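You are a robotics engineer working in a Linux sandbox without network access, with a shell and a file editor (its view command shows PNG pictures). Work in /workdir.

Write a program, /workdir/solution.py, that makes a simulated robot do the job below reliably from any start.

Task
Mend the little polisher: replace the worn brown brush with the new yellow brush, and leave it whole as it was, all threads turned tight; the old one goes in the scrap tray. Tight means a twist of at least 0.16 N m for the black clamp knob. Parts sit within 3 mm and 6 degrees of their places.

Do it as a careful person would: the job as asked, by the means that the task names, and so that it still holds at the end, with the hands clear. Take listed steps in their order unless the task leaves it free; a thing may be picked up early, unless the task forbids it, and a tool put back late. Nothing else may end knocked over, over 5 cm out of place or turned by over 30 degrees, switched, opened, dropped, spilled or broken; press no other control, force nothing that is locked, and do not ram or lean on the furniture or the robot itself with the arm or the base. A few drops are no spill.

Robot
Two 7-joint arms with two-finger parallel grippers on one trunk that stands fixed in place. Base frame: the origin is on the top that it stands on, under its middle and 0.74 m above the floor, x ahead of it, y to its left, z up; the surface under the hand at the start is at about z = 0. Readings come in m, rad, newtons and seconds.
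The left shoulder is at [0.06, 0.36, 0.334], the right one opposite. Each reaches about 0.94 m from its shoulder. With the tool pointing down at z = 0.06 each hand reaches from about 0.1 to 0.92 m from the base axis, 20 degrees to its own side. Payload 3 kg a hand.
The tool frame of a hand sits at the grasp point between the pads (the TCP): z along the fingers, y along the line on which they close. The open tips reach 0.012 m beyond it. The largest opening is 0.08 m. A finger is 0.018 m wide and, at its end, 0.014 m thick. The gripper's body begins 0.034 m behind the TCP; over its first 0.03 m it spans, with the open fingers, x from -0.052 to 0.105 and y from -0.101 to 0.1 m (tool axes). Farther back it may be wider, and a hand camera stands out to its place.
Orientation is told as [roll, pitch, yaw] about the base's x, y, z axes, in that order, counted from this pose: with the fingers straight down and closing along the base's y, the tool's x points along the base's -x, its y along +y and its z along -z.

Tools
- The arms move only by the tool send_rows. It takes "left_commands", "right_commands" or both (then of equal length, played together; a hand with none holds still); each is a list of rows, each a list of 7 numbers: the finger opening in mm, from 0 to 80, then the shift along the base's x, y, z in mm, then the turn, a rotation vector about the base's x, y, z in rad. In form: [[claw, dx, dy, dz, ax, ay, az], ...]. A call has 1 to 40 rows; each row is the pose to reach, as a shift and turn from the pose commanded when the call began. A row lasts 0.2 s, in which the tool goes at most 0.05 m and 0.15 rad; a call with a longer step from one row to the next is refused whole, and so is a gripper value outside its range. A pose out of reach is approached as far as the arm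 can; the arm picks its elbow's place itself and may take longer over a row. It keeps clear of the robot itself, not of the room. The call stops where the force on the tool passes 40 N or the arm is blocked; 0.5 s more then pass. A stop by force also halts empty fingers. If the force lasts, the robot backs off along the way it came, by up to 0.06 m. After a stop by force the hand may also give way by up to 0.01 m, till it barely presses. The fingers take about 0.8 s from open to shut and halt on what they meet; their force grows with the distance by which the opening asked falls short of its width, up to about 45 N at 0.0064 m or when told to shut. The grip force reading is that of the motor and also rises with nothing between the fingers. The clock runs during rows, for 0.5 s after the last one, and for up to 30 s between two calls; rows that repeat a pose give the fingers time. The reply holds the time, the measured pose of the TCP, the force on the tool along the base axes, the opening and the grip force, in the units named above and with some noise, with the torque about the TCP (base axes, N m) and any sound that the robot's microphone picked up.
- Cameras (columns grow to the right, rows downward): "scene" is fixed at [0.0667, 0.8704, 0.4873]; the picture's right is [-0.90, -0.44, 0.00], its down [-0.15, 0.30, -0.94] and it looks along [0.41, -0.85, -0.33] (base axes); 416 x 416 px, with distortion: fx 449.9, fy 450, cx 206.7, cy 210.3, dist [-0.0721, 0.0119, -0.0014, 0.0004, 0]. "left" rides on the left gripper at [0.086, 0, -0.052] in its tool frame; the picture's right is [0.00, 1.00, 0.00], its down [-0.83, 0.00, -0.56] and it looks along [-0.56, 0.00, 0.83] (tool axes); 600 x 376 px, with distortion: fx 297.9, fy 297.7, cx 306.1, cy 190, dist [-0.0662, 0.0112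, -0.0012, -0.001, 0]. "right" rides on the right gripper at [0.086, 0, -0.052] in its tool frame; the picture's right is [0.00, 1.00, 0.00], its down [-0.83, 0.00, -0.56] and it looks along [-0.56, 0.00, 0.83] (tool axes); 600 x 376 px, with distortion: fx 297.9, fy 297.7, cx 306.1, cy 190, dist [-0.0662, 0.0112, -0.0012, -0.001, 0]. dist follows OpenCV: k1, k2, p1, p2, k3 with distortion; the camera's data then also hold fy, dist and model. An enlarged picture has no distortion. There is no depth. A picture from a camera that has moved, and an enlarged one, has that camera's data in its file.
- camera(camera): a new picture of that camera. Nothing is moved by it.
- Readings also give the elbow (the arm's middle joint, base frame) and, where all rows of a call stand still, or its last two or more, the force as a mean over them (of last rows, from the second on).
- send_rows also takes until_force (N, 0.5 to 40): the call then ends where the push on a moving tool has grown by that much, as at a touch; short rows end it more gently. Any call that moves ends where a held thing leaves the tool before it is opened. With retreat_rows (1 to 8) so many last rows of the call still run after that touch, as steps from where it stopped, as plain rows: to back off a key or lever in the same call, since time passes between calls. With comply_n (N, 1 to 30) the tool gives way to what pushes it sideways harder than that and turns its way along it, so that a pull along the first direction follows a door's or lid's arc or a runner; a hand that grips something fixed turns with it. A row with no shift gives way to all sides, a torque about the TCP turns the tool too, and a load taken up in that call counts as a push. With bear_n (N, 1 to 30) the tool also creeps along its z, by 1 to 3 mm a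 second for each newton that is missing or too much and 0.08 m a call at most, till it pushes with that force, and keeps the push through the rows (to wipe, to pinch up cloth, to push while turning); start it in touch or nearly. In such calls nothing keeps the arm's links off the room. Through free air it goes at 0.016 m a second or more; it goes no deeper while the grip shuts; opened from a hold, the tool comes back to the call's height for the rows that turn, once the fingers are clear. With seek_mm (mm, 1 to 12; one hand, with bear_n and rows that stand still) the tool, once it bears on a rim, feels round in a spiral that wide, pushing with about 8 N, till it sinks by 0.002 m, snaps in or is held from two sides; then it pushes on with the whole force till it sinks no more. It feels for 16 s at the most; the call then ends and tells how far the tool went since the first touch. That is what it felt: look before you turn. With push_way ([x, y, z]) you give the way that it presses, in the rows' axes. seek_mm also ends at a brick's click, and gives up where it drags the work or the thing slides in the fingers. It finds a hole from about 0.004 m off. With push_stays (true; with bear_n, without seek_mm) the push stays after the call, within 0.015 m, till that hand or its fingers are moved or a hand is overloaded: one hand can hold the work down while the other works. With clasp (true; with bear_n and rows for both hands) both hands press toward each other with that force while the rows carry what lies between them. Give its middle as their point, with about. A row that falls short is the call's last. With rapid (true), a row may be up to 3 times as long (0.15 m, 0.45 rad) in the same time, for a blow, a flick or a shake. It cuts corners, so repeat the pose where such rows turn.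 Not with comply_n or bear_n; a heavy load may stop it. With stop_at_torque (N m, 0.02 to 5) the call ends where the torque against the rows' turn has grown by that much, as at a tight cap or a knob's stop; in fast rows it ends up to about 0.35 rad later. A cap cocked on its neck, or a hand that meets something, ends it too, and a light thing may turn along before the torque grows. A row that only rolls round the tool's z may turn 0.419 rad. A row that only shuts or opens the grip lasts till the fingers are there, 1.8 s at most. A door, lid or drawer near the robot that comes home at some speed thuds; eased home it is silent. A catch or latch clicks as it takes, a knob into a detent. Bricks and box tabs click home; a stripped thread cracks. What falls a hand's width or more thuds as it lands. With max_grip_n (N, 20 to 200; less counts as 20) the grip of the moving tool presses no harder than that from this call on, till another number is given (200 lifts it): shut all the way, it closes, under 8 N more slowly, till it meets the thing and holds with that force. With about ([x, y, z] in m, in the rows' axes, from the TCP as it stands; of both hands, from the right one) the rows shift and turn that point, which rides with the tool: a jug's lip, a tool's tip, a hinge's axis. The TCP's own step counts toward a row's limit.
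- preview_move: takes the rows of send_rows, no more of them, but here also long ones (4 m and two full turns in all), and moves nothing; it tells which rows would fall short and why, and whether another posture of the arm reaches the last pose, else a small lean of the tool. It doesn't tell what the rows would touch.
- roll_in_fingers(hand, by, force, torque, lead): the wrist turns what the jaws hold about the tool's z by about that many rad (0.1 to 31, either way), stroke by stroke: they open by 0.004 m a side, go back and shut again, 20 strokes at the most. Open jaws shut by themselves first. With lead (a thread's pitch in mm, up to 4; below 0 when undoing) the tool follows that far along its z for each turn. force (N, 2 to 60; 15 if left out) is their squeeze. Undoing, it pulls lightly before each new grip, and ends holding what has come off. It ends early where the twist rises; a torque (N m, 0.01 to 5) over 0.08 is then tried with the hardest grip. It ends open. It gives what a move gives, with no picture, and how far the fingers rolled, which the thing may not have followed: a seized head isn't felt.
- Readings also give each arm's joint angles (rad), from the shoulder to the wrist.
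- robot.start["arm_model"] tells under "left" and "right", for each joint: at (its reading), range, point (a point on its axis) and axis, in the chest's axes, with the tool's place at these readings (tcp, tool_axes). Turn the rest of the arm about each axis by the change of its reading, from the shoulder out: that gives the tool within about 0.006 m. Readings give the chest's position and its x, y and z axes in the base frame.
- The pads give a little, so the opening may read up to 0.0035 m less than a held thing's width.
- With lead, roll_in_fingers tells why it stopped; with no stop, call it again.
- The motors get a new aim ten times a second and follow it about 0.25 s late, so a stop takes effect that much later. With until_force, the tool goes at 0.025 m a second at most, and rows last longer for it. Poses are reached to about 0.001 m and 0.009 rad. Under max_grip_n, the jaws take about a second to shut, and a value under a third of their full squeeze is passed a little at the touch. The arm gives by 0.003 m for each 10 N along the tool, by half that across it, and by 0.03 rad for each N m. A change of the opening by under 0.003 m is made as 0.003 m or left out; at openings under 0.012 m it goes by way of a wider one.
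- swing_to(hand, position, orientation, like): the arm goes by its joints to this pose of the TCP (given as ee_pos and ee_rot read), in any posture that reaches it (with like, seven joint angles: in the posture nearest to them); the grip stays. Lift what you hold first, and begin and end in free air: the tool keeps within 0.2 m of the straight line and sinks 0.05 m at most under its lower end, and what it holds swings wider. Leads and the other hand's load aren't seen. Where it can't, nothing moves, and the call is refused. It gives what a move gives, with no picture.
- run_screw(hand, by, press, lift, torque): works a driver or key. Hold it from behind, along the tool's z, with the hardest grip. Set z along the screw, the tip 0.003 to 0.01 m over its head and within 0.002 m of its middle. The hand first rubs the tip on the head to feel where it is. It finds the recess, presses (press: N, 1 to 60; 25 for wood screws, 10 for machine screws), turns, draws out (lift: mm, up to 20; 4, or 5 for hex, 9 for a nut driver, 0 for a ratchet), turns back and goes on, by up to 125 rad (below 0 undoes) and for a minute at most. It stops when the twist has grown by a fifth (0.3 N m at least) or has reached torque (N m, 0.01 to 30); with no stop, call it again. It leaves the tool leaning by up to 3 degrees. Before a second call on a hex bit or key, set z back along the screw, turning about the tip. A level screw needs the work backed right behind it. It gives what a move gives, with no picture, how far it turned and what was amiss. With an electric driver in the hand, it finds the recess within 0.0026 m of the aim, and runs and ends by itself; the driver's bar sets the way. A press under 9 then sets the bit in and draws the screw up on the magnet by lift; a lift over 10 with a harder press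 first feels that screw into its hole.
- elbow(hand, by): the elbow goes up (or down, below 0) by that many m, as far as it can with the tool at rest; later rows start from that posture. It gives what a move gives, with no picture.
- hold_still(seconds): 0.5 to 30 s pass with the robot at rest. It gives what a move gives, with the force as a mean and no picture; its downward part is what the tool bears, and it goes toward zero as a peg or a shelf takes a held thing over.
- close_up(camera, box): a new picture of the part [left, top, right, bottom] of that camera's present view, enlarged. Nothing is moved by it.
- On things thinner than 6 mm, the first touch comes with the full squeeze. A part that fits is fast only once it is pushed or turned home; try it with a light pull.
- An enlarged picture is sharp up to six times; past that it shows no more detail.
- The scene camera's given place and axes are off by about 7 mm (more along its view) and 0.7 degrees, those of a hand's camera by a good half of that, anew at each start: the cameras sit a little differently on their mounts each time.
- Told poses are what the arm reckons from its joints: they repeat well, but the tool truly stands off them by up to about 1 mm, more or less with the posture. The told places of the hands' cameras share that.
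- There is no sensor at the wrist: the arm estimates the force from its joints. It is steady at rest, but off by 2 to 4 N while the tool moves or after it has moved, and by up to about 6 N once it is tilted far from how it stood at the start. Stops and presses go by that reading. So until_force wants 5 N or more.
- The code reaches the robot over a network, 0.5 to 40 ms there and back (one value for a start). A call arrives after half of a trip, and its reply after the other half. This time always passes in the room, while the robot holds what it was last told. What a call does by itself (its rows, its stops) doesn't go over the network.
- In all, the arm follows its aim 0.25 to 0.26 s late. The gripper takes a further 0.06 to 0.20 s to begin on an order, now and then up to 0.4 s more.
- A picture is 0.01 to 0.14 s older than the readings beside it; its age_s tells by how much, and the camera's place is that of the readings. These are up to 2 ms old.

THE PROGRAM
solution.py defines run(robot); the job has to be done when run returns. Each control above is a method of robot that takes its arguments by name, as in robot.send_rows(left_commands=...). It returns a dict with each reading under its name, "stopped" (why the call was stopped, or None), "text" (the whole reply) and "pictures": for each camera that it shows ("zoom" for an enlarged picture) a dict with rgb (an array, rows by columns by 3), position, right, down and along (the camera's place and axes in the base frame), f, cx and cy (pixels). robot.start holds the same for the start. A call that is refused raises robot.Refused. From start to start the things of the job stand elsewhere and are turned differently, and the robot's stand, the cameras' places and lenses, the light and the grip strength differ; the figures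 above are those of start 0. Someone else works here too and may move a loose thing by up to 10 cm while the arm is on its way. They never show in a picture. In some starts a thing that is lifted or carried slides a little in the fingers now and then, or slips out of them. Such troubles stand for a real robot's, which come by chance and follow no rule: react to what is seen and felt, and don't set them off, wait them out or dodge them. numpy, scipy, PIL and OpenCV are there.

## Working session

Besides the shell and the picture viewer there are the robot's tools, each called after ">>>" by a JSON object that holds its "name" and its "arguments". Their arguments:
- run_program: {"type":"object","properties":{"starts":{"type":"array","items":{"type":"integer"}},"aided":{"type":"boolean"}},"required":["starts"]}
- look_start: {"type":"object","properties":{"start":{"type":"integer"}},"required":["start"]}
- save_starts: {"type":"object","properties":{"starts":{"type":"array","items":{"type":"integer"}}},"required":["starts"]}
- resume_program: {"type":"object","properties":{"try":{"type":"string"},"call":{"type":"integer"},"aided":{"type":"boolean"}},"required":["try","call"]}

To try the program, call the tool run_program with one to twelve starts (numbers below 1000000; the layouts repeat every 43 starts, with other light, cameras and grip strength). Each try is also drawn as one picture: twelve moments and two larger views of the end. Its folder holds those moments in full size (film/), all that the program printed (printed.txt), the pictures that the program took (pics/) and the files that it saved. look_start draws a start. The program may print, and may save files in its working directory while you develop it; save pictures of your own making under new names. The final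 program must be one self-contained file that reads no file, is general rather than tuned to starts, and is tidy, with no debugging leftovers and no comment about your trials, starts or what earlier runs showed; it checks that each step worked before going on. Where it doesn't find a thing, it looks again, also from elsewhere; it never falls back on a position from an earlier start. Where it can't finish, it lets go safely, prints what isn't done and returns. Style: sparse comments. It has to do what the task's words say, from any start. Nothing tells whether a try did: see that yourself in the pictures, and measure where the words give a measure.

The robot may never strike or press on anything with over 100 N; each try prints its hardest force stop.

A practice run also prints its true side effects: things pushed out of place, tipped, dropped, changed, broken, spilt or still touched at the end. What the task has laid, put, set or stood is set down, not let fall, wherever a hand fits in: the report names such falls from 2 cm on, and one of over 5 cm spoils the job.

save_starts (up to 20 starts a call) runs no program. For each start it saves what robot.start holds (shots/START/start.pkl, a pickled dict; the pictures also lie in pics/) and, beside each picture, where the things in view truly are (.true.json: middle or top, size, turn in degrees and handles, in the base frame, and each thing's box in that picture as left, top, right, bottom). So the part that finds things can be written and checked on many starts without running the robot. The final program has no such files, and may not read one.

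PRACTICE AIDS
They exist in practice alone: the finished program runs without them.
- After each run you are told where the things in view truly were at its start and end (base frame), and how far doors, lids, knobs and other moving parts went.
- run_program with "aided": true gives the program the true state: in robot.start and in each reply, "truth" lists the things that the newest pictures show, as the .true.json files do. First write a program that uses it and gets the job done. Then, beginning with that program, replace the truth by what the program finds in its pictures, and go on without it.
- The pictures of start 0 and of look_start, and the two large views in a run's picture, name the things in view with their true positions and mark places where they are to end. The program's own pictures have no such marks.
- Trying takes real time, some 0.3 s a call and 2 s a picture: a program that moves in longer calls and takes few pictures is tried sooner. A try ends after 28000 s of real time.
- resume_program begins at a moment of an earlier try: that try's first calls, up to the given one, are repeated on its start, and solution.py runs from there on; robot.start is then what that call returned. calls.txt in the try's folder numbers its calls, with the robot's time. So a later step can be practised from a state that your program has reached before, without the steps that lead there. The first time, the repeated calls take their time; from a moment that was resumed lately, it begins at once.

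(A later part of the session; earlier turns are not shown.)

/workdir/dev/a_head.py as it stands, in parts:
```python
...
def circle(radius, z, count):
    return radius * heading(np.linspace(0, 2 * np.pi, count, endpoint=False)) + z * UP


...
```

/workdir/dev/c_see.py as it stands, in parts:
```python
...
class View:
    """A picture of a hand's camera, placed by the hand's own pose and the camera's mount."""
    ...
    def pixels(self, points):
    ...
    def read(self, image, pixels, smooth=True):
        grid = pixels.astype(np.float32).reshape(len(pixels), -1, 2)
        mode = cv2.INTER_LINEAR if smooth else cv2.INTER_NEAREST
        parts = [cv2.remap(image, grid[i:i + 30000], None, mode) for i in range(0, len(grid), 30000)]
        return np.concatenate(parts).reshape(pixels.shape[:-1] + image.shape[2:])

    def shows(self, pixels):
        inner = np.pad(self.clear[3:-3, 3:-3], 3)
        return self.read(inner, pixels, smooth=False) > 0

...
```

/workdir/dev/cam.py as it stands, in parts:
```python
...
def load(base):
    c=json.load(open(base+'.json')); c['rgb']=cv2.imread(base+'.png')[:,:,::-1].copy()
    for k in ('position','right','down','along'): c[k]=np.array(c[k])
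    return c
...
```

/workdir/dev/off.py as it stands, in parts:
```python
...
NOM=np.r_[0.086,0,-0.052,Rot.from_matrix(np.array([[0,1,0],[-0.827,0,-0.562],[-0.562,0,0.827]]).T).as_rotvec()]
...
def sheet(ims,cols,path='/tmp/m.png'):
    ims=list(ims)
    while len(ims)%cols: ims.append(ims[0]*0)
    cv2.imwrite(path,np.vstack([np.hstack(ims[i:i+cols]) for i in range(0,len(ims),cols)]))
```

```bash
cd /workdir && ls runs/015_start9 && cut -c1-190 runs/015_start9/log.txt | head -330
```

```text
calls.txt
film
film.png
log.txt
pics
printed.txt
solution.py
views.pkl
   0.0 #0   survey()
   4.8 #4    swing(left,[0.2414,0.5464,0.42  ],[[-0.4926,-0.7174,-0.4926],
 [-0.5072, 0.6967,-0.5072],
 [ 0.7071, 0.    ,-0.7071]]) -> None cpu 0.0
  10.1 #8    swing(right,[ 0.2414,-0.5466, 0.42  ],[[-0.4926, 0.7174,-0.4926],
 [ 0.5072, 0.6967, 0.5072],
 [ 0.7071, 0.    ,-0.7071]]) -> None cpu 0.0
  10.1 #9    mount_by_pads(view1,[ 0.0844,-0.0001,-0.0519,-0.467 ,-0.4685, 1.5189]) -> ([ 0.0869,-0.0016,-0.0464,-0.4587,-0.4684, 1.5229],1.0000) cpu 0.3
  10.1 #11   mount_by_pads(view3,[ 0.0859, 0.0003,-0.0511,-0.4671,-0.4671, 1.5185]) -> ([ 0.0833,-0.0018,-0.0503,-0.4716,-0.4652, 1.518 ],0.9688) cpu 0.3
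  13.5 #13   swing(left,[0.42,0.18,0.45],[[-0.8253, 0.    ,-0.5646],
 [ 0.    , 1.    , 0.    ],
 [ 0.5646, 0.    ,-0.8253]]) -> None cpu 0.0
  16.8 #16   swing(left,[0.2414,0.5464,0.42  ],[[-0.4926,-0.7174,-0.4926],
 [-0.5072, 0.6967,-0.5072],
 [ 0.7071, 0.    ,-0.7071]]) -> None cpu 0.0
  19.4 #17   swing(right,[ 0.42,-0.18, 0.45],[[-0.8253, 0.    ,-0.5646],
 [ 0.    , 1.    , 0.    ],
 [ 0.5646, 0.    ,-0.8253]]) -> None cpu 0.0
  22.8 #20   swing(right,[ 0.2414,-0.5466, 0.42  ],[[-0.4926, 0.7174,-0.4926],
 [ 0.5072, 0.6967, 0.5072],
 [ 0.7071, 0.    ,-0.7071]]) -> None cpu 0.0
  22.8 #20   find(polisher,(view2,view4,view5,view6),(0.3200,0),(0.3200,0.6800)) -> True spot=[ 0.3294,-0.0226, 0.4291] err_mm=[-0.6 -0.6] cpu 1.0
  22.8 #20   find(scrap tray,(view2,view4,view5,view6),(0.3200,0),(0.3200,0.6800)) -> True spot=[ 0.2572, 0.2349,-1.5612] err_mm=[-2.8 -0.1] cpu 1.0
  22.8 #20   find(leaflet,(view2,view4,view5,view6),(0.3200,0),(0.3200,0.6800)) -> True spot=[0.5023,0.0437,0.0639] err_mm=[-99.7  -6.3] cpu 0.7
  22.8 #20   find(yellow brush,(view2,view4,view5,view6),(0.3200,0),(0.3200,0.6800)) -> True spot=[ 0.282,-0.275, 0.   ] err_mm=[1. 0.] cpu 0.1
  22.8 #20  calibrate(right)
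  26.9 #21   travel(right,[ 0.3294,-0.0226, 0.34  ],2.2477,0.7854)
  36.1 #24   find(polisher,(view7),[ 0.3294,-0.0226, 0.4291],(0.1300,0.1300)) -> True spot=[ 0.3323,-0.023 , 0.4222] err_mm=[ 2.3 -1. ] cpu 0.0
  40.4 #30    fit(view8,wheel,[ 0.3323,-0.023 , 0.116 ],(0.0090,0.0090,0,0,0,0)) -> ([-0.0016, 0.0014, 0.    , 0.    , 0.    , 0.    ],1.0000) cpu 0.0
  40.4 #30    fit(view9,wheel,[ 0.3323,-0.023 , 0.116 ],(0.0090,0.0090,0,0,0,0)) -> ([-0.0016, 0.0007, 0.    , 0.    , 0.    , 0.    ],1.0000) cpu 0.0
  40.4 #30    fit(view10,wheel,[ 0.3323,-0.023 , 0.116 ],(0.0090,0.0090,0,0,0,0)) -> ([-0.0018, 0.0009, 0.    , 0.    , 0.    , 0.    ],0.9524) cpu 0.0
  40.4 #30   mount_by_part((view8,view9,view10),[ 0.0833,-0.0018,-0.0503,-0.4716,-0.4652, 1.518 ],wheel,[ 0.3323,-0.023 , 0.116 ]) -> ([ 0.0831,-0.0025,-0.0505,-0.4718,-0.4602, 1.514 ],[ 0.3
  40.4 #30  calibrate -> None spot=[ 0.3303,-0.0227, 0.4222] err_mm=[ 0.3 -0.7]
  40.4 #30  calibrate(left)
  44.8 #32   swing(right,[ 0.2414,-0.5466, 0.42  ],[[-0.4926, 0.7174,-0.4926],
 [ 0.5072, 0.6967, 0.5072],
 [ 0.7071, 0.    ,-0.7071]]) -> None cpu 0.0
  46.1 #33   travel(left,[ 0.3303,-0.0227, 0.34  ],0.5438,0.7854)
  53.9 #36   find(polisher,(view11),[ 0.3303,-0.0227, 0.4222],(0.1300,0.1300)) -> True spot=[ 0.3269,-0.0215, 0.4254] err_mm=[-3.1  0.5] cpu 0.0
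  58.2 #42    fit(view12,wheel,[ 0.3269,-0.0215, 0.116 ],(0.0090,0.0090,0,0,0,0)) -> ([0.0012,0.0003,0.    ,0.    ,0.    ,0.    ],1.0000) cpu 0.0
  58.2 #42    fit(view13,wheel,[ 0.3269,-0.0215, 0.116 ],(0.0090,0.0090,0,0,0,0)) -> ([0.0016,0.0003,0.    ,0.    ,0.    ,0.    ],1.0000) cpu 0.0
  58.2 #42    fit(view14,wheel,[ 0.3269,-0.0215, 0.116 ],(0.0090,0.0090,0,0,0,0)) -> ([0.0022,0.0001,0.    ,0.    ,0.    ,0.    ],0.7568) cpu 0.0
  58.2 #42   mount_by_part((view12,view13,view14),[ 0.0869,-0.0016,-0.0464,-0.4587,-0.4684, 1.5229],wheel,[ 0.3269,-0.0215, 0.116 ]) -> ([ 0.0872,-0.0009,-0.0459,-0.4608,-0.4756, 1.5269],[ 0
  58.2 #42  calibrate -> None spot=[ 0.3296,-0.0214, 0.4254] err_mm=[-0.4  0.6]
  58.2 #42  bring(knob,None)
  58.2 #42    site(left,knob,polisher) -> (1.3318,-0.9559) cpu 0.0
  58.2 #42    site(right,knob,polisher) -> (-6.9773,0.8991) cpu 0.0
  58.2 #42    site(left,knob,polisher) -> (1.3318,-0.9559) cpu 0.0
  58.2 #42   choose(knob,None) -> left cpu 0.1
  58.2 #42   take_off(left,knob)
  60.3 #43    reach_spindle(left,knob)
  60.3 #43     site(left,knob,polisher) -> (1.3318,-0.9559) cpu 0.0
  60.3 #43     travel(left,[ 0.3296,-0.0214, 0.22  ],-0.9559,0.0000)
  66.6 #46      fit(view15,wheel,[ 0.3296,-0.0214, 0.116 ],(0.0030,0.0030,0,0,0,0)) -> ([0.0003,0.0008,0.    ,0.    ,0.    ,0.    ],0.4583) cpu 0.0
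  66.6 #46      find(polisher,(view15),[ 0.3296,-0.0214, 0.4254],(0.1300,0.1300)) -> True spot=[ 0.3313,-0.0222, 0.4597] err_mm=[ 1.3 -0.2] cpu 0.0
  66.6 #46      fit(view15,wheel,[ 0.3313,-0.0222, 0.116 ],(0.0100,0.0100,0,0,0,0)) -> ([-0.0014, 0.0016, 0.    , 0.    , 0.    , 0.    ],0.4792) cpu 0.0
  66.6 #46     measure_spindle(view15) -> True spot=[ 0.3298,-0.0206, 0.4597] err_mm=[-0.2  1.4] cpu 0.1
  66.6 #46    reach_spindle -> -0.9559
  69.9 #48      [send_rows left pos=[ 0.33  ,-0.0205, 0.1734] F=[0.8,0.3,0. ] w=0.0551 stop=]
  69.9 #48    unscrew(left)
 139.6 #49     roll(left,-20) -> (,14.1550) cpu 0.2
 214.1 #50     roll(left,-20) -> (,15.7080) cpu 0.2
 260.2 #51        [roll_in_fingers left pos=[ 0.3302,-0.021 , 0.1868] F=[-0.1, 0.9, 0.8] w=0.0374 stop=it has come off its thread and is still held]
 260.2 #51     roll(left,-20) -> (it has come off its thread and is still held,9.4250) cpu 0.1
 261.5 #52    grasp(left,knob) -> True cpu 0.0
 261.5 #52    lift(left,0.1920)
 262.2 #53       [send_rows left pos=[ 0.3301,-0.0209, 0.1923] F=[0. ,1.6,0.3] w=0.0374 stop=]
 262.2 #53   park(left)
 262.2 #53    parking(left,knob) -> ([ 0.2 ,-0.15, 0.  ],-0.1034) cpu 0.1
 262.2 #53    set_down(left,[ 0.2 ,-0.15, 0.  ],0.0000,-0.1034)
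 262.2 #53     travel(left,[ 0.2  ,-0.15 , 0.054],-0.1034,0.0000)
 268.7 #55       [send_rows left pos=[ 0.1997,-0.1504, 0.0245] F=[ 0. ,-0.6,-0.3] w=0.0374 stop=]
 270.6 #56       [send_rows left pos=[ 0.1997,-0.15  , 0.016 ] F=[0.1,0.8,0.4] w=0.0374 stop=stopped in row 7 (left hand): the force on the tool changed by as much]
 275.5 #60     find(knob,(view16),[ 0.2 ,-0.15, 0.  ],(0.0600,0.0600)) -> True spot=[ 0.2002,-0.15  , 0.    ] err_mm=[1.2 1. ] cpu 0.0
 275.5 #60    set_down -> True
 275.5 #60  bring(flange,None)
 275.5 #60    site(left,flange,polisher) -> (1.7187,0.5455) cpu 0.0
 275.5 #60    site(right,flange,polisher) -> (-7.2933,0.8998) cpu 0.0
 275.5 #60    site(left,flange,polisher) -> (1.7187,0.5455) cpu 0.0
 275.5 #60   choose(flange,None) -> left cpu 0.1
 275.5 #60   take_off(left,flange)
 276.9 #61    reach_spindle(left,flange)
 276.9 #61     site(left,flange,polisher) -> (1.7187,0.5455) cpu 0.0
 276.9 #61     travel(left,[ 0.3298,-0.0206, 0.22  ],0.5455,0.7854)
 280.7 #63      fit(view17,flange,[ 0.3298,-0.0206, 0.1638],(0.0030,0.0030,0,0,0,0)) -> ([ 0.0002,-0.0008, 0.    , 0.    , 0.    , 0.    ],0.7778) cpu 0.0
 280.7 #63     measure_spindle(view17) -> True spot=[ 0.33  ,-0.0214, 0.4597] err_mm=[0.  0.6] cpu 0.0
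 280.7 #63    reach_spindle -> 0.5455
 284.2 #65      [send_rows left pos=[ 0.3297,-0.0213, 0.1639] F=[-2.4, 1.6, 0. ] w=0.0555 stop=]
 286.0 #66    grasp(left,flange) -> True cpu 0.0
 286.0 #66    lift(left,0.1968)
 287.8 #67       [send_rows left pos=[ 0.3299,-0.0213, 0.1967] F=[-2.1, 1.4,-0.1] w=0.0252 stop=]
 287.8 #67   park(left)
 287.8 #67    parking(left,flange) -> ([0.425,0.35 ,0.   ],1.1729) cpu 0.6
 287.8 #67    set_down(left,[0.425,0.35 ,0.   ],0.0000,1.1729)
 287.8 #67     travel(left,[0.425 ,0.35  ,0.0588],1.1729,0.7854)
 296.5 #70       [send_rows left pos=[0.4247,0.35  ,0.0286] F=[-1.4, 0.3, 0.3] w=0.0252 stop=]
 298.4 #71       [send_rows left pos=[0.4254,0.3507,0.0193] F=[-3.4, 0.7, 1.9] w=0.0252 stop=stopped in row 7 (left hand): the force on the tool changed by as much]
 303.3 #75     find(flange,(view18),[0.425,0.35 ,0.   ],(0.0600,0.0600)) -> True spot=[0.4239,0.3504,0.    ] err_mm=[-1.1  0.4] cpu 0.0
 303.3 #75    set_down -> True
 303.3 #75  bring(buffing wheel,None)
 303.3 #75    site(left,buffing wheel,polisher) -> (1.7163,0.5449) cpu 0.0
 303.3 #75    site(right,buffing wheel,polisher) -> (1.6856,2.0983) cpu 0.0
 303.3 #75    site(left,buffing wheel,polisher) -> (1.7163,0.5449) cpu 0.0
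 303.3 #75   choose(buffing wheel,None) -> left cpu 0.1
 303.3 #75   take_off(left,buffing wheel)
 304.8 #76    reach_spindle(left,buffing wheel)
 304.8 #76     site(left,buffing wheel,polisher) -> (1.7163,0.5449) cpu 0.0
 304.8 #76     travel(left,[ 0.33  ,-0.0214, 0.22  ],0.5449,0.7854)
 309.1 #78      fit(view19,buffing wheel,[ 0.33  ,-0.0214, 0.1498],(0.0030,0.0030,0,0,0,0)) -> ([0.    ,0.0001,0.    ,0.    ,0.    ,0.    ],0.6996) cpu 0.1
 309.1 #78     measure_spindle(view19) -> True spot=[ 0.33  ,-0.0213, 0.4597] err_mm=[0.  0.7] cpu 0.1
 309.1 #78    reach_spindle -> 0.5449
 313.2 #80      [send_rows left pos=[ 0.3295,-0.0217, 0.1502] F=[-1. , 1.2, 1.3] w=0.0551 stop=]
 314.9 #81    grasp(left,buffing wheel) -> True cpu 0.0
 314.9 #81    lift(left,0.2118)
 317.9 #82       [send_rows left pos=[ 0.3294,-0.0209, 0.2118] F=[-1. , 0. , 0.6] w=0.0300 stop=]
 317.9 #82   park(left)
 317.9 #82    parking(left,buffing wheel) -> ([0.3  ,0.425,0.   ],0.2652) cpu 0.3
 317.9 #82    set_down(left,[0.3  ,0.425,0.   ],0.0000,0.2652)
 317.9 #82     travel(left,[0.3   ,0.425 ,0.0738],0.2652,0.7854)
 327.3 #85       [send_rows left pos=[0.2996,0.4246,0.0438] F=[-1.1, 2.3, 0.2] w=0.0300 stop=]
 329.2 #86       [send_rows left pos=[0.3007,0.4251,0.0349] F=[-1.3, 2.5, 2.3] w=0.0300 stop=stopped in row 7 (left hand): the force on the tool changed by as much]
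 333.8 #90     find(buffing wheel,(view20),[0.3  ,0.425,0.   ],(0.0600,0.0600)) -> True spot=[0.2998,0.4239,0.    ] err_mm=[-1.2 -1.1] cpu 0.0
 333.8 #90    set_down -> True
 333.8 #90  bring(black brush,None)
 333.8 #90    site(left,black brush,polisher) -> (1.7162,0.5450) cpu 0.0
 333.8 #90    site(right,black brush,polisher) -> (1.6854,2.0984) cpu 0.0
 333.8 #90    site(left,black brush,polisher) -> (1.7162,0.5450) cpu 0.0
 333.8 #90   choose(black brush,None) -> left cpu 0.1
 333.8 #90   take_off(left,black brush)
 335.2 #91    reach_spindle(left,black brush)
 335.2 #91     site(left,black brush,polisher) -> (1.7162,0.5450) cpu 0.0
 335.2 #91     travel(left,[ 0.33  ,-0.0213, 0.22  ],0.5450,0.7854)
 341.3 #94      fit(view21,black brush,[ 0.33  ,-0.0213, 0.1208],(0.0030,0.0030,0,0,0,0)) -> ([-0.0001,-0.0001, 0.    , 0.    , 0.    , 0.    ],0.6302) cpu 0.0
 341.3 #94     measure_spindle(view21) -> True spot=[ 0.3299,-0.0214, 0.4597] err_mm=[-0.1  0.6] cpu 0.0
 341.3 #94    reach_spindle -> 0.5450
 346.6 #96      [send_rows left pos=[ 0.33  ,-0.0211, 0.1209] F=[-2.3, 2.2,-0.2] w=0.0551 stop=]
 348.3 #97    grasp(left,black brush) -> True cpu 0.0
 348.3 #97    lift(left,0.2118)
 352.4 #98       [send_rows left pos=[ 0.3296,-0.0214, 0.2112] F=[-3.1, 2.2,-1. ] w=0.0307 stop=]
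 352.4 #98   park(left)
 352.4 #98    parking(left,black brush) -> ([0.45 ,0.475,0.   ],1.4872) cpu 0.4
 352.4 #98    set_down(left,[0.45 ,0.475,0.   ],0.0000,1.4872)
 352.4 #98     travel(left,[0.45  ,0.475 ,0.0738],1.4872,0.7854)
 361.8 #101      [send_rows left pos=[0.4503,0.4749,0.0432] F=[-0.3, 0.5, 0.9] w=0.0307 stop=]
 363.7 #102      [send_rows left pos=[0.4503,0.475 ,0.0338] F=[-0.5, 1.5, 2.7] w=0.0307 stop=stopped in row 7 (left hand): the force on the tool changed by as much]
 368.2 #106    find(black brush,(view22),[0.45 ,0.475,0.   ],(0.0600,0.0600)) -> True spot=[0.4504,0.476 ,0.    ] err_mm=[-0.6  1. ] cpu 0.0
 368.2 #106   set_down -> True
 368.2 #106 bring(spacer,None)
 368.2 #106   site(left,spacer,polisher) -> (1.6991,0.5447) cpu 0.0
 368.2 #106   site(right,spacer,polisher) -> (1.6858,2.0984) cpu 0.0
 368.2 #106   site(left,spacer,polisher) -> (1.6991,0.5447) cpu 0.0
 368.2 #106  choose(spacer,None) -> left cpu 0.1
 368.2 #106  take_off(left,spacer)
 369.7 #107   reach_spindle(left,spacer)
 369.7 #107    site(left,spacer,polisher) -> (1.6991,0.5447) cpu 0.0
 369.7 #107    travel(left,[ 0.3299,-0.0214, 0.22  ],0.5447,0.7854)
 375.6 #110     fit(view23,spacer,[ 0.3299,-0.0214, 0.092 ],(0.0030,0.0030,0,0,0,0)) -> ([-0.0001,-0.    , 0.    , 0.    , 0.    , 0.    ],0.6667) cpu 0.0
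 375.6 #110    measure_spindle(view23) -> True spot=[ 0.3298,-0.0214, 0.4597] err_mm=[-0.2  0.6] cpu 0.0
 375.6 #110   reach_spindle -> 0.5447
 382.0 #112     [send_rows left pos=[ 0.3298,-0.021 , 0.0917] F=[-1.6, 1.1, 1.5] w=0.0548 stop=]
 383.7 #113   grasp(left,spacer) -> True cpu 0.0
 383.7 #113   lift(left,0.1950)
 388.4 #114      [send_rows left pos=[ 0.3297,-0.0214, 0.1949] F=[-1.2, 1.3, 0.1] w=0.0292 stop=]
 388.4 #114  park(left)
 388.4 #114   parking(left,spacer) -> ([ 0.475,-0.2  , 0.   ],-2.4333) cpu 1.1
 388.4 #114   set_down(left,[ 0.475,-0.2  , 0.   ],0.0000,-2.4333)
 388.4 #114    travel(left,[ 0.475,-0.2  , 0.057],-2.4333,0.7854)
 402.5 #118      [send_rows left pos=[ 0.4753,-0.1994, 0.0273] F=[ 2.6,-0.8, 0.1] w=0.0292 stop=]
 404.7 #119      [send_rows left pos=[ 0.4751,-0.2002, 0.0169] F=[ 1.2,-0.9, 0. ] w=0.0292 stop=stopped in row 8 (left hand): the force on the tool changed by as much]
 409.4 #123    find(spacer,(view24),[ 0.475,-0.2  , 0.   ],(0.0600,0.0600)) -> True spot=[ 0.4762,-0.2002, 0.    ] err_mm=[1.2 0.8] cpu 0.0
 409.4 #123   set_down -> True
 409.4 #123 bring(worn brush,scrap tray)
 409.4 #123   site(left,worn brush,polisher) -> (1.6901,0.5445) cpu 0.0
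 409.4 #123   site(left,worn brush,scrap tray) -> (0.8165,-0.5655) cpu 0.0
 409.4 #123   site(right,worn brush,polisher) -> (1.0045,1.4986) cpu 0.0
 409.4 #123   site(right,worn brush,scrap tray) -> (1.2249,-0.5489) cpu 0.0
 409.4 #123   site(left,worn brush,polisher) -> (1.6901,0.5445) cpu 0.0
 409.4 #123   site(left,worn brush,scrap tray) -> (0.8165,-0.5655) cpu 0.0
 409.4 #123  choose(worn brush,scrap tray) -> left cpu 0.2
 409.4 #123  take_off(left,worn brush)
 411.0 #124   reach_spindle(left,worn brush)
 411.0 #124    site(left,worn brush,polisher) -> (1.6901,0.5445) cpu 0.0
 411.0 #124    travel(left,[ 0.3298,-0.0214, 0.22  ],0.5445,0.7854)
 420.3 #127     fit(view25,worn brush,[ 0.3298,-0.0214, 0.0798],(0.0030,0.0030,0,0,0,0)) -> ([-0.0002, 0.    , 0.    , 0.    , 0.    , 0.    ],0.4948) cpu 0.1
 420.3 #127     find(polisher,(view25),[ 0.3298,-0.0214, 0.4597],(0.1300,0.1300)) -> True spot=[ 0.3292,-0.0219, 0.4194] err_mm=[-0.8  0.1] cpu 0.0
 420.3 #127     fit(view25,worn brush,[ 0.3292,-0.0219, 0.0798],(0.0040,0.0040,0,0,0,0)) -> ([0.0004,0.0005,0.    ,0.    ,0.    ,0.    ],0.4948) cpu 0.1
 420.3 #127    measure_spindle(view25) -> True spot=[ 0.3296,-0.0214, 0.4194] err_mm=[-0.4  0.6] cpu 0.2
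 420.3 #127   reach_spindle -> 0.5445
 427.3 #129     [send_rows left pos=[ 0.3296,-0.0217, 0.0801] F=[-1.8, 1.2, 0.7] w=0.0551 stop=]
 429.0 #130   grasp(left,worn brush) -> True cpu 0.0
 429.0 #130   lift(left,0.2118)
 434.9 #131      [send_rows left pos=[ 0.3293,-0.0215, 0.2118] F=[-2. , 1.4,-0.3] w=0.0307 stop=]
 434.9 #131  scrap(left,worn brush)
 434.9 #131   site(left,worn brush,scrap tray) -> (0.8165,-0.5655) cpu 0.0
 434.9 #131   lookout(left,[0.2572,0.2349,0.01  ],0.0750,-0.5655,0.7854)
 434.9 #132    travel(left,[0.4352,0.2167,0.24  ],-0.5655,0.7854)
 439.1 #134   lookout -> view27
 439.1 #134   find(scrap tray,(view27),[ 0.2572, 0.2349,-1.5612],(0.1300,0.1300)) -> True spot=[0.2557,0.2353,1.5443] err_mm=[-4.3  0.3] cpu 0.0
 439.1 #134   set_down(left,[0.2557,0.2353,1.5443],0.0040,-0.5655)
 439.1 #134    travel(left,[0.2557,0.2353,0.0778],-0.5655,0.7854)
 444.4 #136      [send_rows left pos=[0.2556,0.235 ,0.0482] F=[-1.5, 2. ,-0.5] w=0.0307 stop=]
 446.3 #137      [send_rows left pos=[0.2556,0.2353,0.0379] F=[0.6,1.4,1.2] w=0.0307 stop=stopped in row 7 (left hand): the force on the tool changed by as much]
 450.9 #141    find(worn brush,(view28),[0.2557,0.2353,1.5443],(0.0600,0.0600)) -> True spot=[0.2557,0.2346,0.    ] err_mm=[-0.3  0.6] cpu 0.0
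 450.9 #141   set_down -> True
 450.9 #141 bring(yellow brush,polisher)
 450.9 #141   site(left,yellow brush,yellow brush) -> (0.9478,0.4151) cpu 0.0
 450.9 #141   site(left,yellow brush,polisher) -> (1.6906,0.5441) cpu 0.0
 450.9 #141   site(right,yellow brush,yellow brush) -> (0.8517,0.3666) cpu 0.0
 450.9 #141   site(right,yellow brush,polisher) -> (1.6597,-0.3010) cpu 0.0
 450.9 #141   site(left,yellow brush,yellow brush) -> (0.9478,0.4151) cpu 0.0
 450.9 #141   site(left,yellow brush,polisher) -> (1.6906,0.5441) cpu 0.0
 450.9 #141  choose(yellow brush,polisher) -> left cpu 0.1
 450.9 #141  pick_up(left,yellow brush)
 452.3 #142   site(left,yellow brush,yellow brush) -> (0.9478,0.4151) cpu 0.0
 452.3 #142   travel(left,[ 0.282,-0.275, 0.24 ],0.4151,0.7854)
 458.4 #145   find(yellow brush,(view29),[ 0.282,-0.275, 0.   ],(0.1300,0.1300)) -> True spot=[ 0.2811,-0.274 , 0.    ] err_mm=[0.1 1. ] cpu 0.0
 460.3 #147    fit(view30,yellow brush,[ 0.2811,-0.274 , 0.0338],(0.0070,0.0070,0,0,0,0.0000)) -> ([0.0005,0.0001,0.    ,0.    ,0.    ,0.    ],0.6667) cpu 0.1
 460.3 #147   measure_part(view30,yellow brush,0.0070) -> True spot=[ 0.2817,-0.2739, 0.    ] err_mm=[0.7 1.1] cpu 0.1
 463.0 #149     [send_rows left pos=[ 0.2815,-0.2732, 0.0336] F=[-0.8, 1.3,-0.3] w=0.0548 stop=]
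 464.7 #150   grasp(left,yellow brush) -> True cpu 0.0
 466.0 #151  put_on(left,yellow brush)
 466.0 #151   reach_spindle(left,yellow brush)
 466.0 #151    site(left,yellow brush,polisher) -> (1.6906,0.5441) cpu 0.0
 466.0 #151    lookout(left,[ 0.3296,-0.0214, 0.046 ],0.0280,0.5441,0.7854)
 466.0 #152     travel(left,[0.4665,0.0614,0.24  ],0.5441,0.7854)
 472.2 #155    lookout -> view32
 472.2 #155     fit(view32,collar,[ 0.3296,-0.0214, 0.046 ],(0.0030,0.0030,0,0,0,0)) -> ([-0.    , 0.0001, 0.    , 0.    , 0.    , 0.    ],0.5934) cpu 0.0
 472.2 #155    measure_spindle(view32) -> True spot=[ 0.3296,-0.0213, 0.4194] err_mm=[-0.4  0.7] cpu 0.0
 472.2 #155    find(spacer,(view32),[ 0.4762,-0.2002, 0.    ],(0.1200,0.1200)) -> False spot=[ 0.4762,-0.2002, 0.    ] err_mm=[1.2 0.8] cpu 0.0
 472.2 #155   reach_spindle -> 0.5441
 474.2 #157    fit(view33,yellow brush,[ 0.3297,-0.0209, 0.2173],(0.0060,0.0010,0.0070,0.0300,0.3000,0),[[ 0.854 ,-0.5203, 0.0011],
 [ 0.5203, 0.854 ,-0.0026],
 [ 0.0004, 0.0028, 1.    ]]) -> ([-0.0002,-0.0001, 0.0001, 0.0012,-0.0181, 0.    ],0.8485) cpu 0.3
 474.2 #157   in_fingers(left) -> [-0.0002,-0.0001, 0.0001, 0.0012,-0.0181, 0.    ] cpu 0.3
 481.4 #159     [send_rows left pos=[ 0.3302,-0.021 , 0.0846] F=[ 0.7, 1.1,-0.7] w=0.0311 stop=]
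 482.8 #160     [send_rows left pos=[ 0.3297,-0.0212, 0.0801] F=[-1.3, 3.6, 1.3] w=0.0311 stop=stopped in row 4 (left hand): the force on the tool changed by as much]
 489.6 #162     [send_rows left pos=[ 0.3296,-0.0211, 0.2002] F=[-2. , 1.3, 0.3] w=0.0551 stop=]
 489.6 #162 bring(spacer,polisher)
 489.6 #162   site(left,spacer,spacer) -> (0.7976,-2.5820) cpu 0.0
 489.6 #162   site(left,spacer,polisher) -> (1.7000,0.5442) cpu 0.0
 489.6 #162   site(right,spacer,spacer) -> (0.7373,-1.7330) cpu 0.0
 489.6 #162   site(right,spacer,polisher) -> (-7.5655,0.8992) cpu 0.0
 489.6 #162   site(left,spacer,spacer) -> (0.7976,-2.5820) cpu 0.0
 489.6 #162   site(left,spacer,polisher) -> (1.7000,0.5442) cpu 0.0
 489.6 #162  choose(spacer,polisher) -> left cpu 0.2
 489.6 #162  pick_up(left,spacer)
 491.1 #163   site(left,spacer,spacer) -> (0.7976,-2.5820) cpu 0.0
 491.1 #163   travel(left,[ 0.4762,-0.2002, 0.24  ],-2.5820,0.7854)
 501.1 #166   find(spacer,(view34),[ 0.4762,-0.2002, 0.    ],(0.1300,0.1300)) -> True spot=[ 0.4766,-0.2001, 0.    ] err_mm=[1.6 0.9] cpu 0.0
 503.3 #168    fit(view35,spacer,[ 0.4766,-0.2001, 0.017 ],(0.0070,0.0070,0,0,0,0.0000)) -> ([-0.0014,-0.0004, 0.    , 0.    , 0.    , 0.    ],0.8646) cpu 0.0
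 503.3 #168   measure_part(view35,spacer,0.0070) -> True spot=[ 0.4751,-0.2005, 0.    ] err_mm=[0.1 0.5] cpu 0.0
 506.0 #170     [send_rows left pos=[ 0.4746,-0.2005, 0.0163] F=[ 1.8,-0.7, 0.4] w=0.0551 stop=]
 507.7 #171   grasp(left,spacer) -> True cpu 0.0
 509.0 #172  put_on(left,spacer)
 509.0 #172   reach_spindle(left,spacer)
 509.0 #172    site(left,spacer,polisher) -> (1.7000,0.5442) cpu 0.0
 509.0 #172    lookout(left,[ 0.3296,-0.0213, 0.075 ],0.0280,0.5442,0.7854)
 509.0 #173     travel(left,[0.3809,0.0097,0.24  ],0.5442,0.7854)
 511.1 #174        [send_rows left pos=[ 0.4749,-0.2001, 0.2062] F=[1.2,0.7,1.2] w=0.0200 stop=stopped in row 7 (left hand): the held thing left the tool; the comman]
 511.1 #174        [sound thud]
 511.1 #174     !! travel raised Slip  line 507
 511.1 #174    !! lookout raised Slip  line 507
 511.1 #174   !! reach_spindle raised Slip  line 507
 511.1 #174  !! put_on raised Slip  line 507
 511.1 #174  recover(left,spacer)
 513.9 #176     [send_rows left pos=[ 0.4749,-0.2004, 0.2201] F=[ 0.8, 1.1,-0.1] w=0.0551 stop=]
 513.9 #176   hunt(left,spacer,[ 0.4749,-0.2001, 0.2062])
 513.9 #176    travel(left,[ 0.5749,-0.2001, 0.38  ],-3.2276,0.6000)
 516.8 #178    find(spacer,(view37),[ 0.5749,-0.2001, 0.38  ],(0.3500,0.3500)) -> False cpu 0.1
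 516.8 #178    travel(left,[ 0.5474,-0.0137, 0.38  ],-3.0543,0.6000)
 519.5 #180    find(spacer,(view38),[ 0.5474,-0.0137, 0.38  ],(0.3500,0.3500)) -> True spot=[ 0.5379,-0.3406, 0.    ] err_mm=[-0.1 -5.6] cpu 0.1
 519.5 #180   hunt -> True
 519.5 #180   site(left,spacer,spacer) -> (-0.4368,-3.2224) cpu 0.0
 519.5 #180   site(left,spacer,polisher) -> (1.7000,0.5442) cpu 0.0
 519.5 #180   site(right,spacer,spacer) -> (0.5176,2.4409) cpu 0.0
 519.5 #180   site(right,spacer,polisher) -> (0.6096,2.3992) cpu 0.0
 519.5 #180   site(right,spacer,spacer) -> (0.5176,2.4409) cpu 0.0
 519.5 #180   site(right,spacer,polisher) -> (0.6096,2.3992) cpu 0.0
 523.7 #182   swing(left,[0.2414,0.5464,0.42  ],[[-0.4926,-0.7174,-0.4926],
 [-0.5072, 0.6967,-0.5072],
 [ 0.7071, 0.    ,-0.7071]]) -> None cpu 0.0
 523.7 #182  choose(spacer,polisher) -> right cpu 0.1
 523.7 #182  pick_up(right,spacer)
 525.4 #183   site(right,spacer,spacer) -> (0.5176,2.4409) cpu 0.0
 525.4 #183   travel(right,[ 0.5379,-0.3406, 0.24  ],2.4409,0.7854)
 535.1 #186   find(spacer,(view39),[ 0.5379,-0.3406, 0.    ],(0.1300,0.1300)) -> False spot=[ 0.5379,-0.3406, 0.    ] err_mm=[-0.1 -5.6] cpu 0.0
 535.1 #186   hunt(right,spacer,[ 0.5379,-0.3406, 0.    ])
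 535.1 #186    travel(right,[ 0.6379,-0.3406, 0.38  ],2.4338,0.6000)
 537.6 #188    find(spacer,(view40),[ 0.6379,-0.3406, 0.38  ],(0.3500,0.3500)) -> False spot=[ 0.5379,-0.3406, 0.    ] err_mm=[-0.1 -5.6] cpu 0.1
 537.6 #188    travel(right,[ 0.6103,-0.1542, 0.38  ],2.7583,0.6000)
 540.1 #190    find(spacer,(view41),[ 0.6103,-0.1542, 0.38  ],(0.3500,0.3500)) -> False spot=[ 0.5379,-0.3406, 0.    ] err_mm=[-0.1 -5.6] cpu 0.1
 540.1 #190    travel(right,[ 0.6103,-0.527 , 0.38  ],2.1054,0.6000)
 544.0 #192    find(spacer,(view42),[ 0.6103,-0.527 , 0.38  ],(0.3500,0.3500)) -> False spot=[ 0.5379,-0.3406, 0.    ] err_mm=[-0.1 -5.6] cpu 0.1
 544.0 #192    travel(right,[ 0.435 ,-0.2787, 0.38  ],0.2139,0.6000)
 550.3 #195    find(spacer,(view43),[ 0.435 ,-0.2787, 0.38  ],(0.3500,0.3500)) -> False spot=[ 0.5379,-0.3406, 0.    ] err_mm=[-0.1 -5.6] cpu 0.1
 550.3 #195    travel(right,[ 0.435 ,-0.4024, 0.38  ],-0.1125,0.6000)
 552.4 #197    find(spacer,(view44),[ 0.435 ,-0.4024, 0.38  ],(0.3500,0.3500)) -> False spot=[ 0.5379,-0.3406, 0.    ] err_mm=[-0.1 -5.6] cpu 0.1
 552.4 #197    travel(right,[ 0.42,-0.18, 0.45],2.1142,0.6000)
 559.6 #200    find(spacer,(view45),[ 0.42,-0.18, 0.45],(0.3500,0.3500)) -> False spot=[ 0.5379,-0.3406, 0.    ] err_mm=[-0.1 -5.6] cpu 0.1
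 559.6 #200    travel(right,[ 0.42,-0.4 , 0.45],1.3895,0.6000)
 562.7 #202    find(spacer,(view46),[ 0.42,-0.4 , 0.45],(0.3500,0.3500)) -> False spot=[ 0.5379,-0.3406, 0.    ] err_mm=[-0.1 -5.6] cpu 0.1
 562.7 #202    travel(right,[0.42,0.05,0.45],3.2508,0.6000)
 569.1 #205    find(spacer,(view47),[0.42,0.05,0.45],(0.3500,0.3500)) -> False spot=[ 0.5379,-0.3406, 0.    ] err_mm=[-0.1 -5.6] cpu 0.1
 569.1 #205   hunt -> False
 569.1 #205  !! pick_up raised Trouble can't find the spacer line 938
 569.1 #205 !! bring raised Trouble can't find the spacer line 938
 569.1 #205 withdraw()
 573.5 #207  swing(right,[ 0.2414,-0.5466, 0.42  ],[[-0.4926, 0.7174,-0.4926],
 [ 0.5072, 0.6967, 0.5072],
 [ 0.7071, 0.    ,-0.7071]]) -> None cpu 0.0
```

View /workdir/runs/015_start9/film.png

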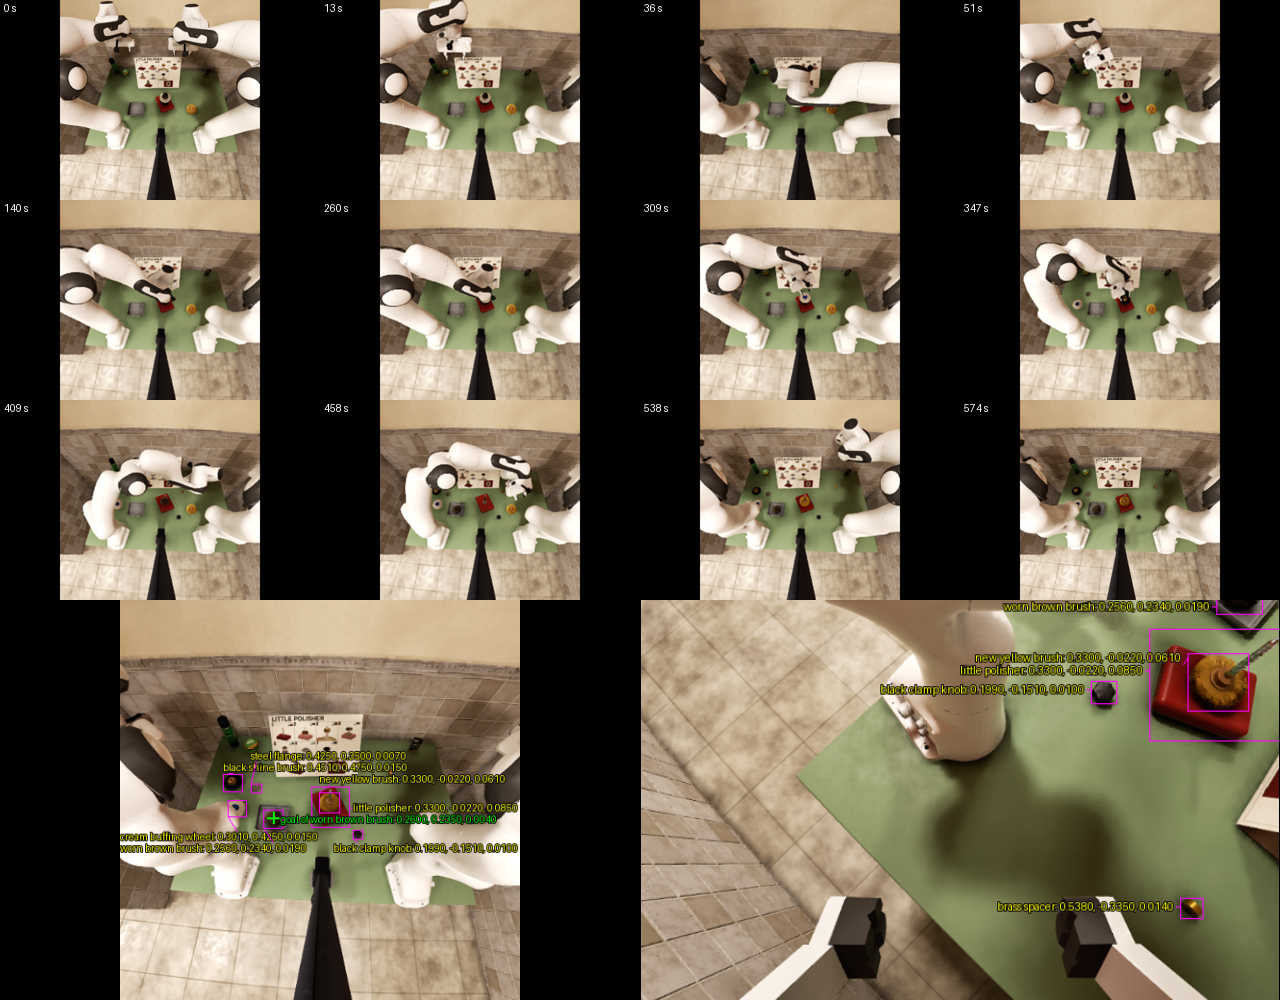

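```bash
cd /workdir && cat dev/off.py dev/mont.py && ls runs/015_start9/pics | head -20 && python3 - <<'EOF'
import pickle,cv2,numpy as np
V=pickle.load(open('runs/015_start9/views.pkl','rb'))
ims=[V[i-1]['picture']['rgb'][...,::-1] for i in (5,6,16,29)]
cv2.imwrite('/tmp/m.png',np.vstack([np.hstack(ims[:2]),np.hstack(ims[2:])]))
print(V[40]['truth']['brass spacer'])
EOF
```

```text
import pickle,sys,time,json,glob
for f in ('a_head','b_kin','c_see'): exec(open(f'/workdir/dev/{f}.py').read())
np.set_printoptions(precision=2,suppress=True,linewidth=200)
NOM=np.r_[0.086,0,-0.052,Rot.from_matrix(np.array([[0,1,0],[-0.827,0,-0.562],[-0.562,0,0.827]]).T).as_rotvec()]
def dm(m): return np.r_[(m[:3]-NOM[:3])@Rot.from_rotvec(NOM[3:]).as_matrix()*1000, np.degrees((Rot.from_rotvec(m[3:]).inv()*Rot.from_rotvec(NOM[3:])).as_rotvec())]
def fingers(view,w):
    for sd in (-1,1):
        view.hide(lattice([-0.011,0.011],sd*(w/2+np.array([0,0.016])),[-0.008,0.012]))
        view.hide(np.r_[lattice([-0.011,0.011],sd*(w/2+np.array([0.006,0.018])),[-0.006]),lattice([-0.013,0.013],sd*(w/2+np.array([0.012,0.04])),[-0.035])])
def overlay(view,part,centre,axes=np.eye(3),held=False,half=70,zoom=3,text=''):
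    _,P,T,op=rims(view,part,centre,axes,held); px=view.pixels(P); mk,n,sh=view.marks(P,T,1.0)
    c=view.pixels(centre).round().astype(int); 
    im=np.pad(view.picture['rgb'],((200,200),(200,200),(0,0)))[max(c[1]+200-half,0):,max(c[0]+200-half,0):][:2*half,:2*half]
    im=np.pad(im,((0,2*half-im.shape[0]),(0,2*half-im.shape[1]),(0,0)))
    im=cv2.resize((255*(im/255)**0.7).astype(np.uint8),None,fx=zoom,fy=zoom,interpolation=cv2.INTER_CUBIC)[:,:,::-1].copy()
    ok=sh&(np.abs(((px-mk)*n).sum(1))<0.6)
    for p,o,k in zip(px,op&view.shows(px),ok):
        if o: cv2.circle(im,tuple(((p-c+half+0.5)*zoom).astype(int)),1,(0,255,0) if k else (0,0,255),-1)
    for i,t in enumerate(text.split('\n')): cv2.putText(im,t,(2,14+15*i),0,0.45,(0,255,255),1)
    return im
def sheet(ims,cols,path='/tmp/m.png'):
    ims=list(ims)
    while len(ims)%cols: ims.append(ims[0]*0)
    cv2.imwrite(path,np.vstack([np.hstack(ims[i:i+cols]) for i in range(0,len(ims),cols)]))
import sys
from PIL import Image
out=sys.argv[1]; cols=int(sys.argv[2]); fs=sys.argv[3:]
ims=[Image.open(f).convert('RGB') for f in fs]
w=max(i.size[0] for i in ims); h=max(i.size[1] for i in ims)
rows=(len(ims)+cols-1)//cols
W=Image.new('RGB',(w*cols,h*rows))
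for i,im in enumerate(ims): W.paste(im,((i%cols)*w,(i//cols)*h))
W.save(out)
000_left.json
000_left.png
000_right.json
000_right.png
000_scene.json
000_scene.png
010_left.json
010_left.png
011_left.json
011_left.png
012_right.json
012_right.png
013_right.json
013_right.png
016_left.json
016_left.png
021_right.json
021_right.png
029_right.json
029_right.png
{'name': 'brass spacer', 'centre': [0.538, -0.335, 0.014], 'size': [0.03, 0.03, 0.012], 'yaw': -10.0, 'tilt': 90, 'foot_top_z': [-0.006, 0.033]}
```

View /tmp/m.png

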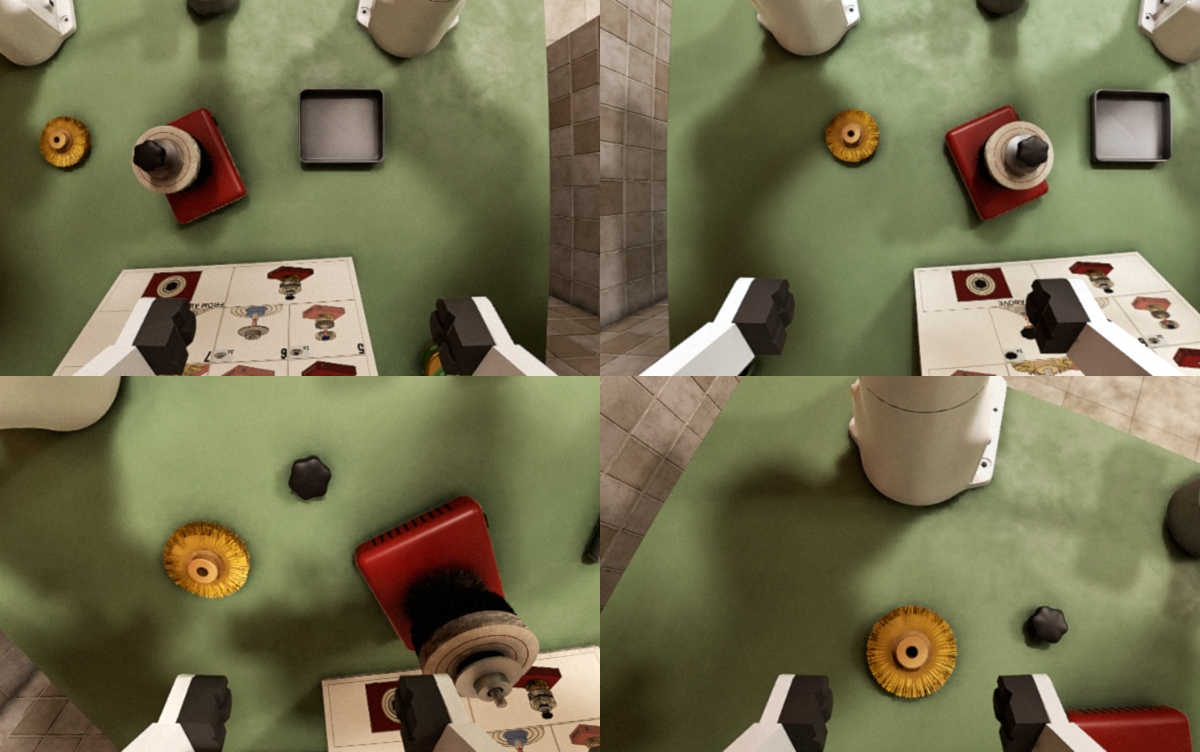

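```bash
cd /workdir && python3 - <<'EOF'
import pickle,cv2,numpy as np,glob
exec(open('dev/off.py').read())
# orthographic views of the area round the mast from every picture that shows it
ims=[]
cands=[]
for f in glob.glob('runs/012_start*/log.pkl'):
    for l in pickle.load(open(f,'rb')):
        for k,p in l.get('pictures',{}).items() if 'pictures' in l else []:
            cands.append(p)
print(len(cands), list(pickle.load(open('runs/012_start42/log.pkl','rb'))[0].keys()))
EOF
```

```text
0 ['tag', 'hand', 'pos', 'rot', 'pic', 'truth', 'q']
```

```bash
cd /workdir && python3 - <<'EOF'
exec(open('dev/off.py').read())
c=[]
for f in sorted(glob.glob('runs/012_start*/log.pkl')):
    for l in pickle.load(open(f,'rb')):
        if l['pic'] is None: continue
        v=View(l['pic'],np.array(l['pos']),np.array(l['rot']),NOM) if np.shape(l['rot'])==(3,3) else None
        if v is None: continue
        px=v.pixels(np.array([[0,0,0.],[0,0,0.15],[0,0.1,0],[0,-0.1,0]]))
        if v.shows(px).all(): c.append((np.linalg.norm(v.eye),f,l['tag'],v))
c.sort(key=lambda t:t[0]); print(len(c))
ims=[]
for d,f,t,v in c[:40:10]:
    im=v.picture['rgb'][...,::-1].copy()
    for r,z,col in ((0.05,0,(0,255,255)),(0.03,0.15,(0,0,255))):
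        for p in v.pixels(circle(r,z,24)): cv2.circle(im,tuple(p.astype(int)),1,col,-1)
    ims.append(im); print(f,t,v.eye)
sheet(ims,2)
EOF
```

```text
9
runs/012_start3/log.pkl cal [ 0.15 -0.11  0.33]
```

View /tmp/m.png

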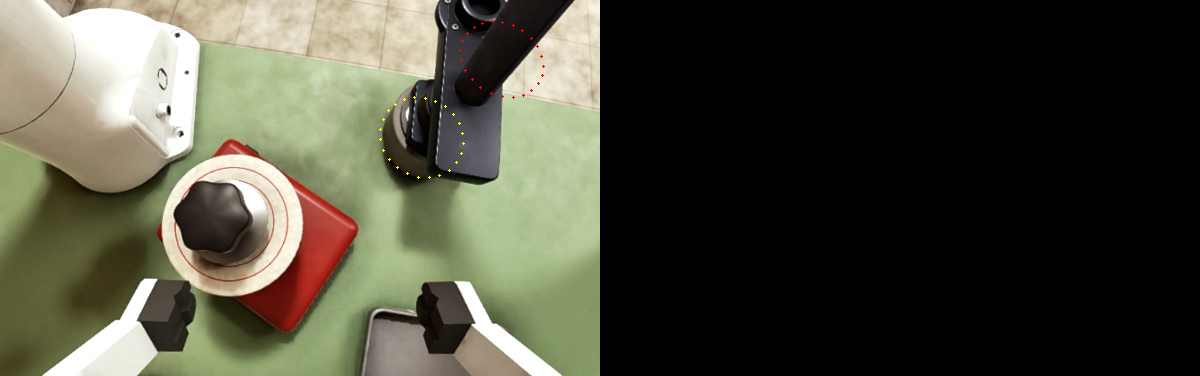

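```bash
cd /workdir && python3 - <<'EOF'
exec(open('dev/off.py').read())
np.set_printoptions(precision=3)
def back(v,px,z):
    r=optimize.least_squares(lambda p:v.pixels(np.r_[p,z])-px,v.eye[:2]); return r.x
L=[l for l in pickle.load(open('runs/012_start3/log.pkl','rb')) if l['tag']=='cal']
for l in L:
    v=View(l['pic'],np.array(l['pos']),np.array(l['rot']),NOM)
    if abs(v.eye[0]-0.15)<0.01 and abs(v.eye[2]-0.33)<0.01: break
for px,z in (((197,30),0.01),((192,155),0.01),((110,192),0.0),((70,180),0.0),((150,180),0.0),((135,120),0.07),((435,175),0.1),((497,180),0.1),((435,175),0.15),((497,180),0.15),((300,58),0)):
    print(px,z,back(v,np.array(px),z))
V=pickle.load(open('runs/015_start9/views.pkl','rb'))
w=V[28]; v=View(w['picture'],w['pos'],w['rot'],w['mount'])
for px,z in (((310,129),0),((265,95),0),((385,112),0.01),((403,10),0.01),((250,60),0.01),((350,120),0)):
    print(px,z,back(v,np.array(px),z))
r=pickle.load(open('shots/3/start.pkl','rb')); print(np.array(r['arm_model']['right']['range']).T, r['arm_model']['right']['at'])
ims=[]
for i in (1,3):
    w=V[i]; ims.append(w['picture']['rgb'][...,::-1])
sheet(ims,2)
EOF
```

```text
(197, 30) 0.01 [-0.089 -0.292]
(192, 155) 0.01 [ 0.071 -0.256]
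(110, 192) 0.0 [ 0.127 -0.345]
(70, 180) 0.0 [ 0.122 -0.398]
(150, 180) 0.0 [ 0.106 -0.302]
(135, 120) 0.07 [ 0.061 -0.292]
(435, 175) 0.1 [ 0.076 -0.021]
(497, 180) 0.1 [0.072 0.03 ]
(435, 175) 0.15 [ 0.092 -0.042]
(497, 180) 0.15 [ 0.089 -0.002]
(300, 58) 0 [-0.077 -0.159]
(310, 129) 0 [ 0.129 -0.341]
(265, 95) 0 [ 0.11  -0.409]
(385, 112) 0.01 [ 0.078 -0.267]
(403, 10) 0.01 [-0.066 -0.295]
(250, 60) 0.01 [ 0.079 -0.443]
(350, 120) 0 [ 0.099 -0.301]
[[-2.862 -1.728 -2.862  0.105 -2.862 -0.576 -3.648]
 [ 2.862  1.728  2.862  3.037  2.862  3.124  2.077]] [-0.01431, -0.8971, -0.048, 2.73092, -0.0391, 1.30725, -0.03456]
```

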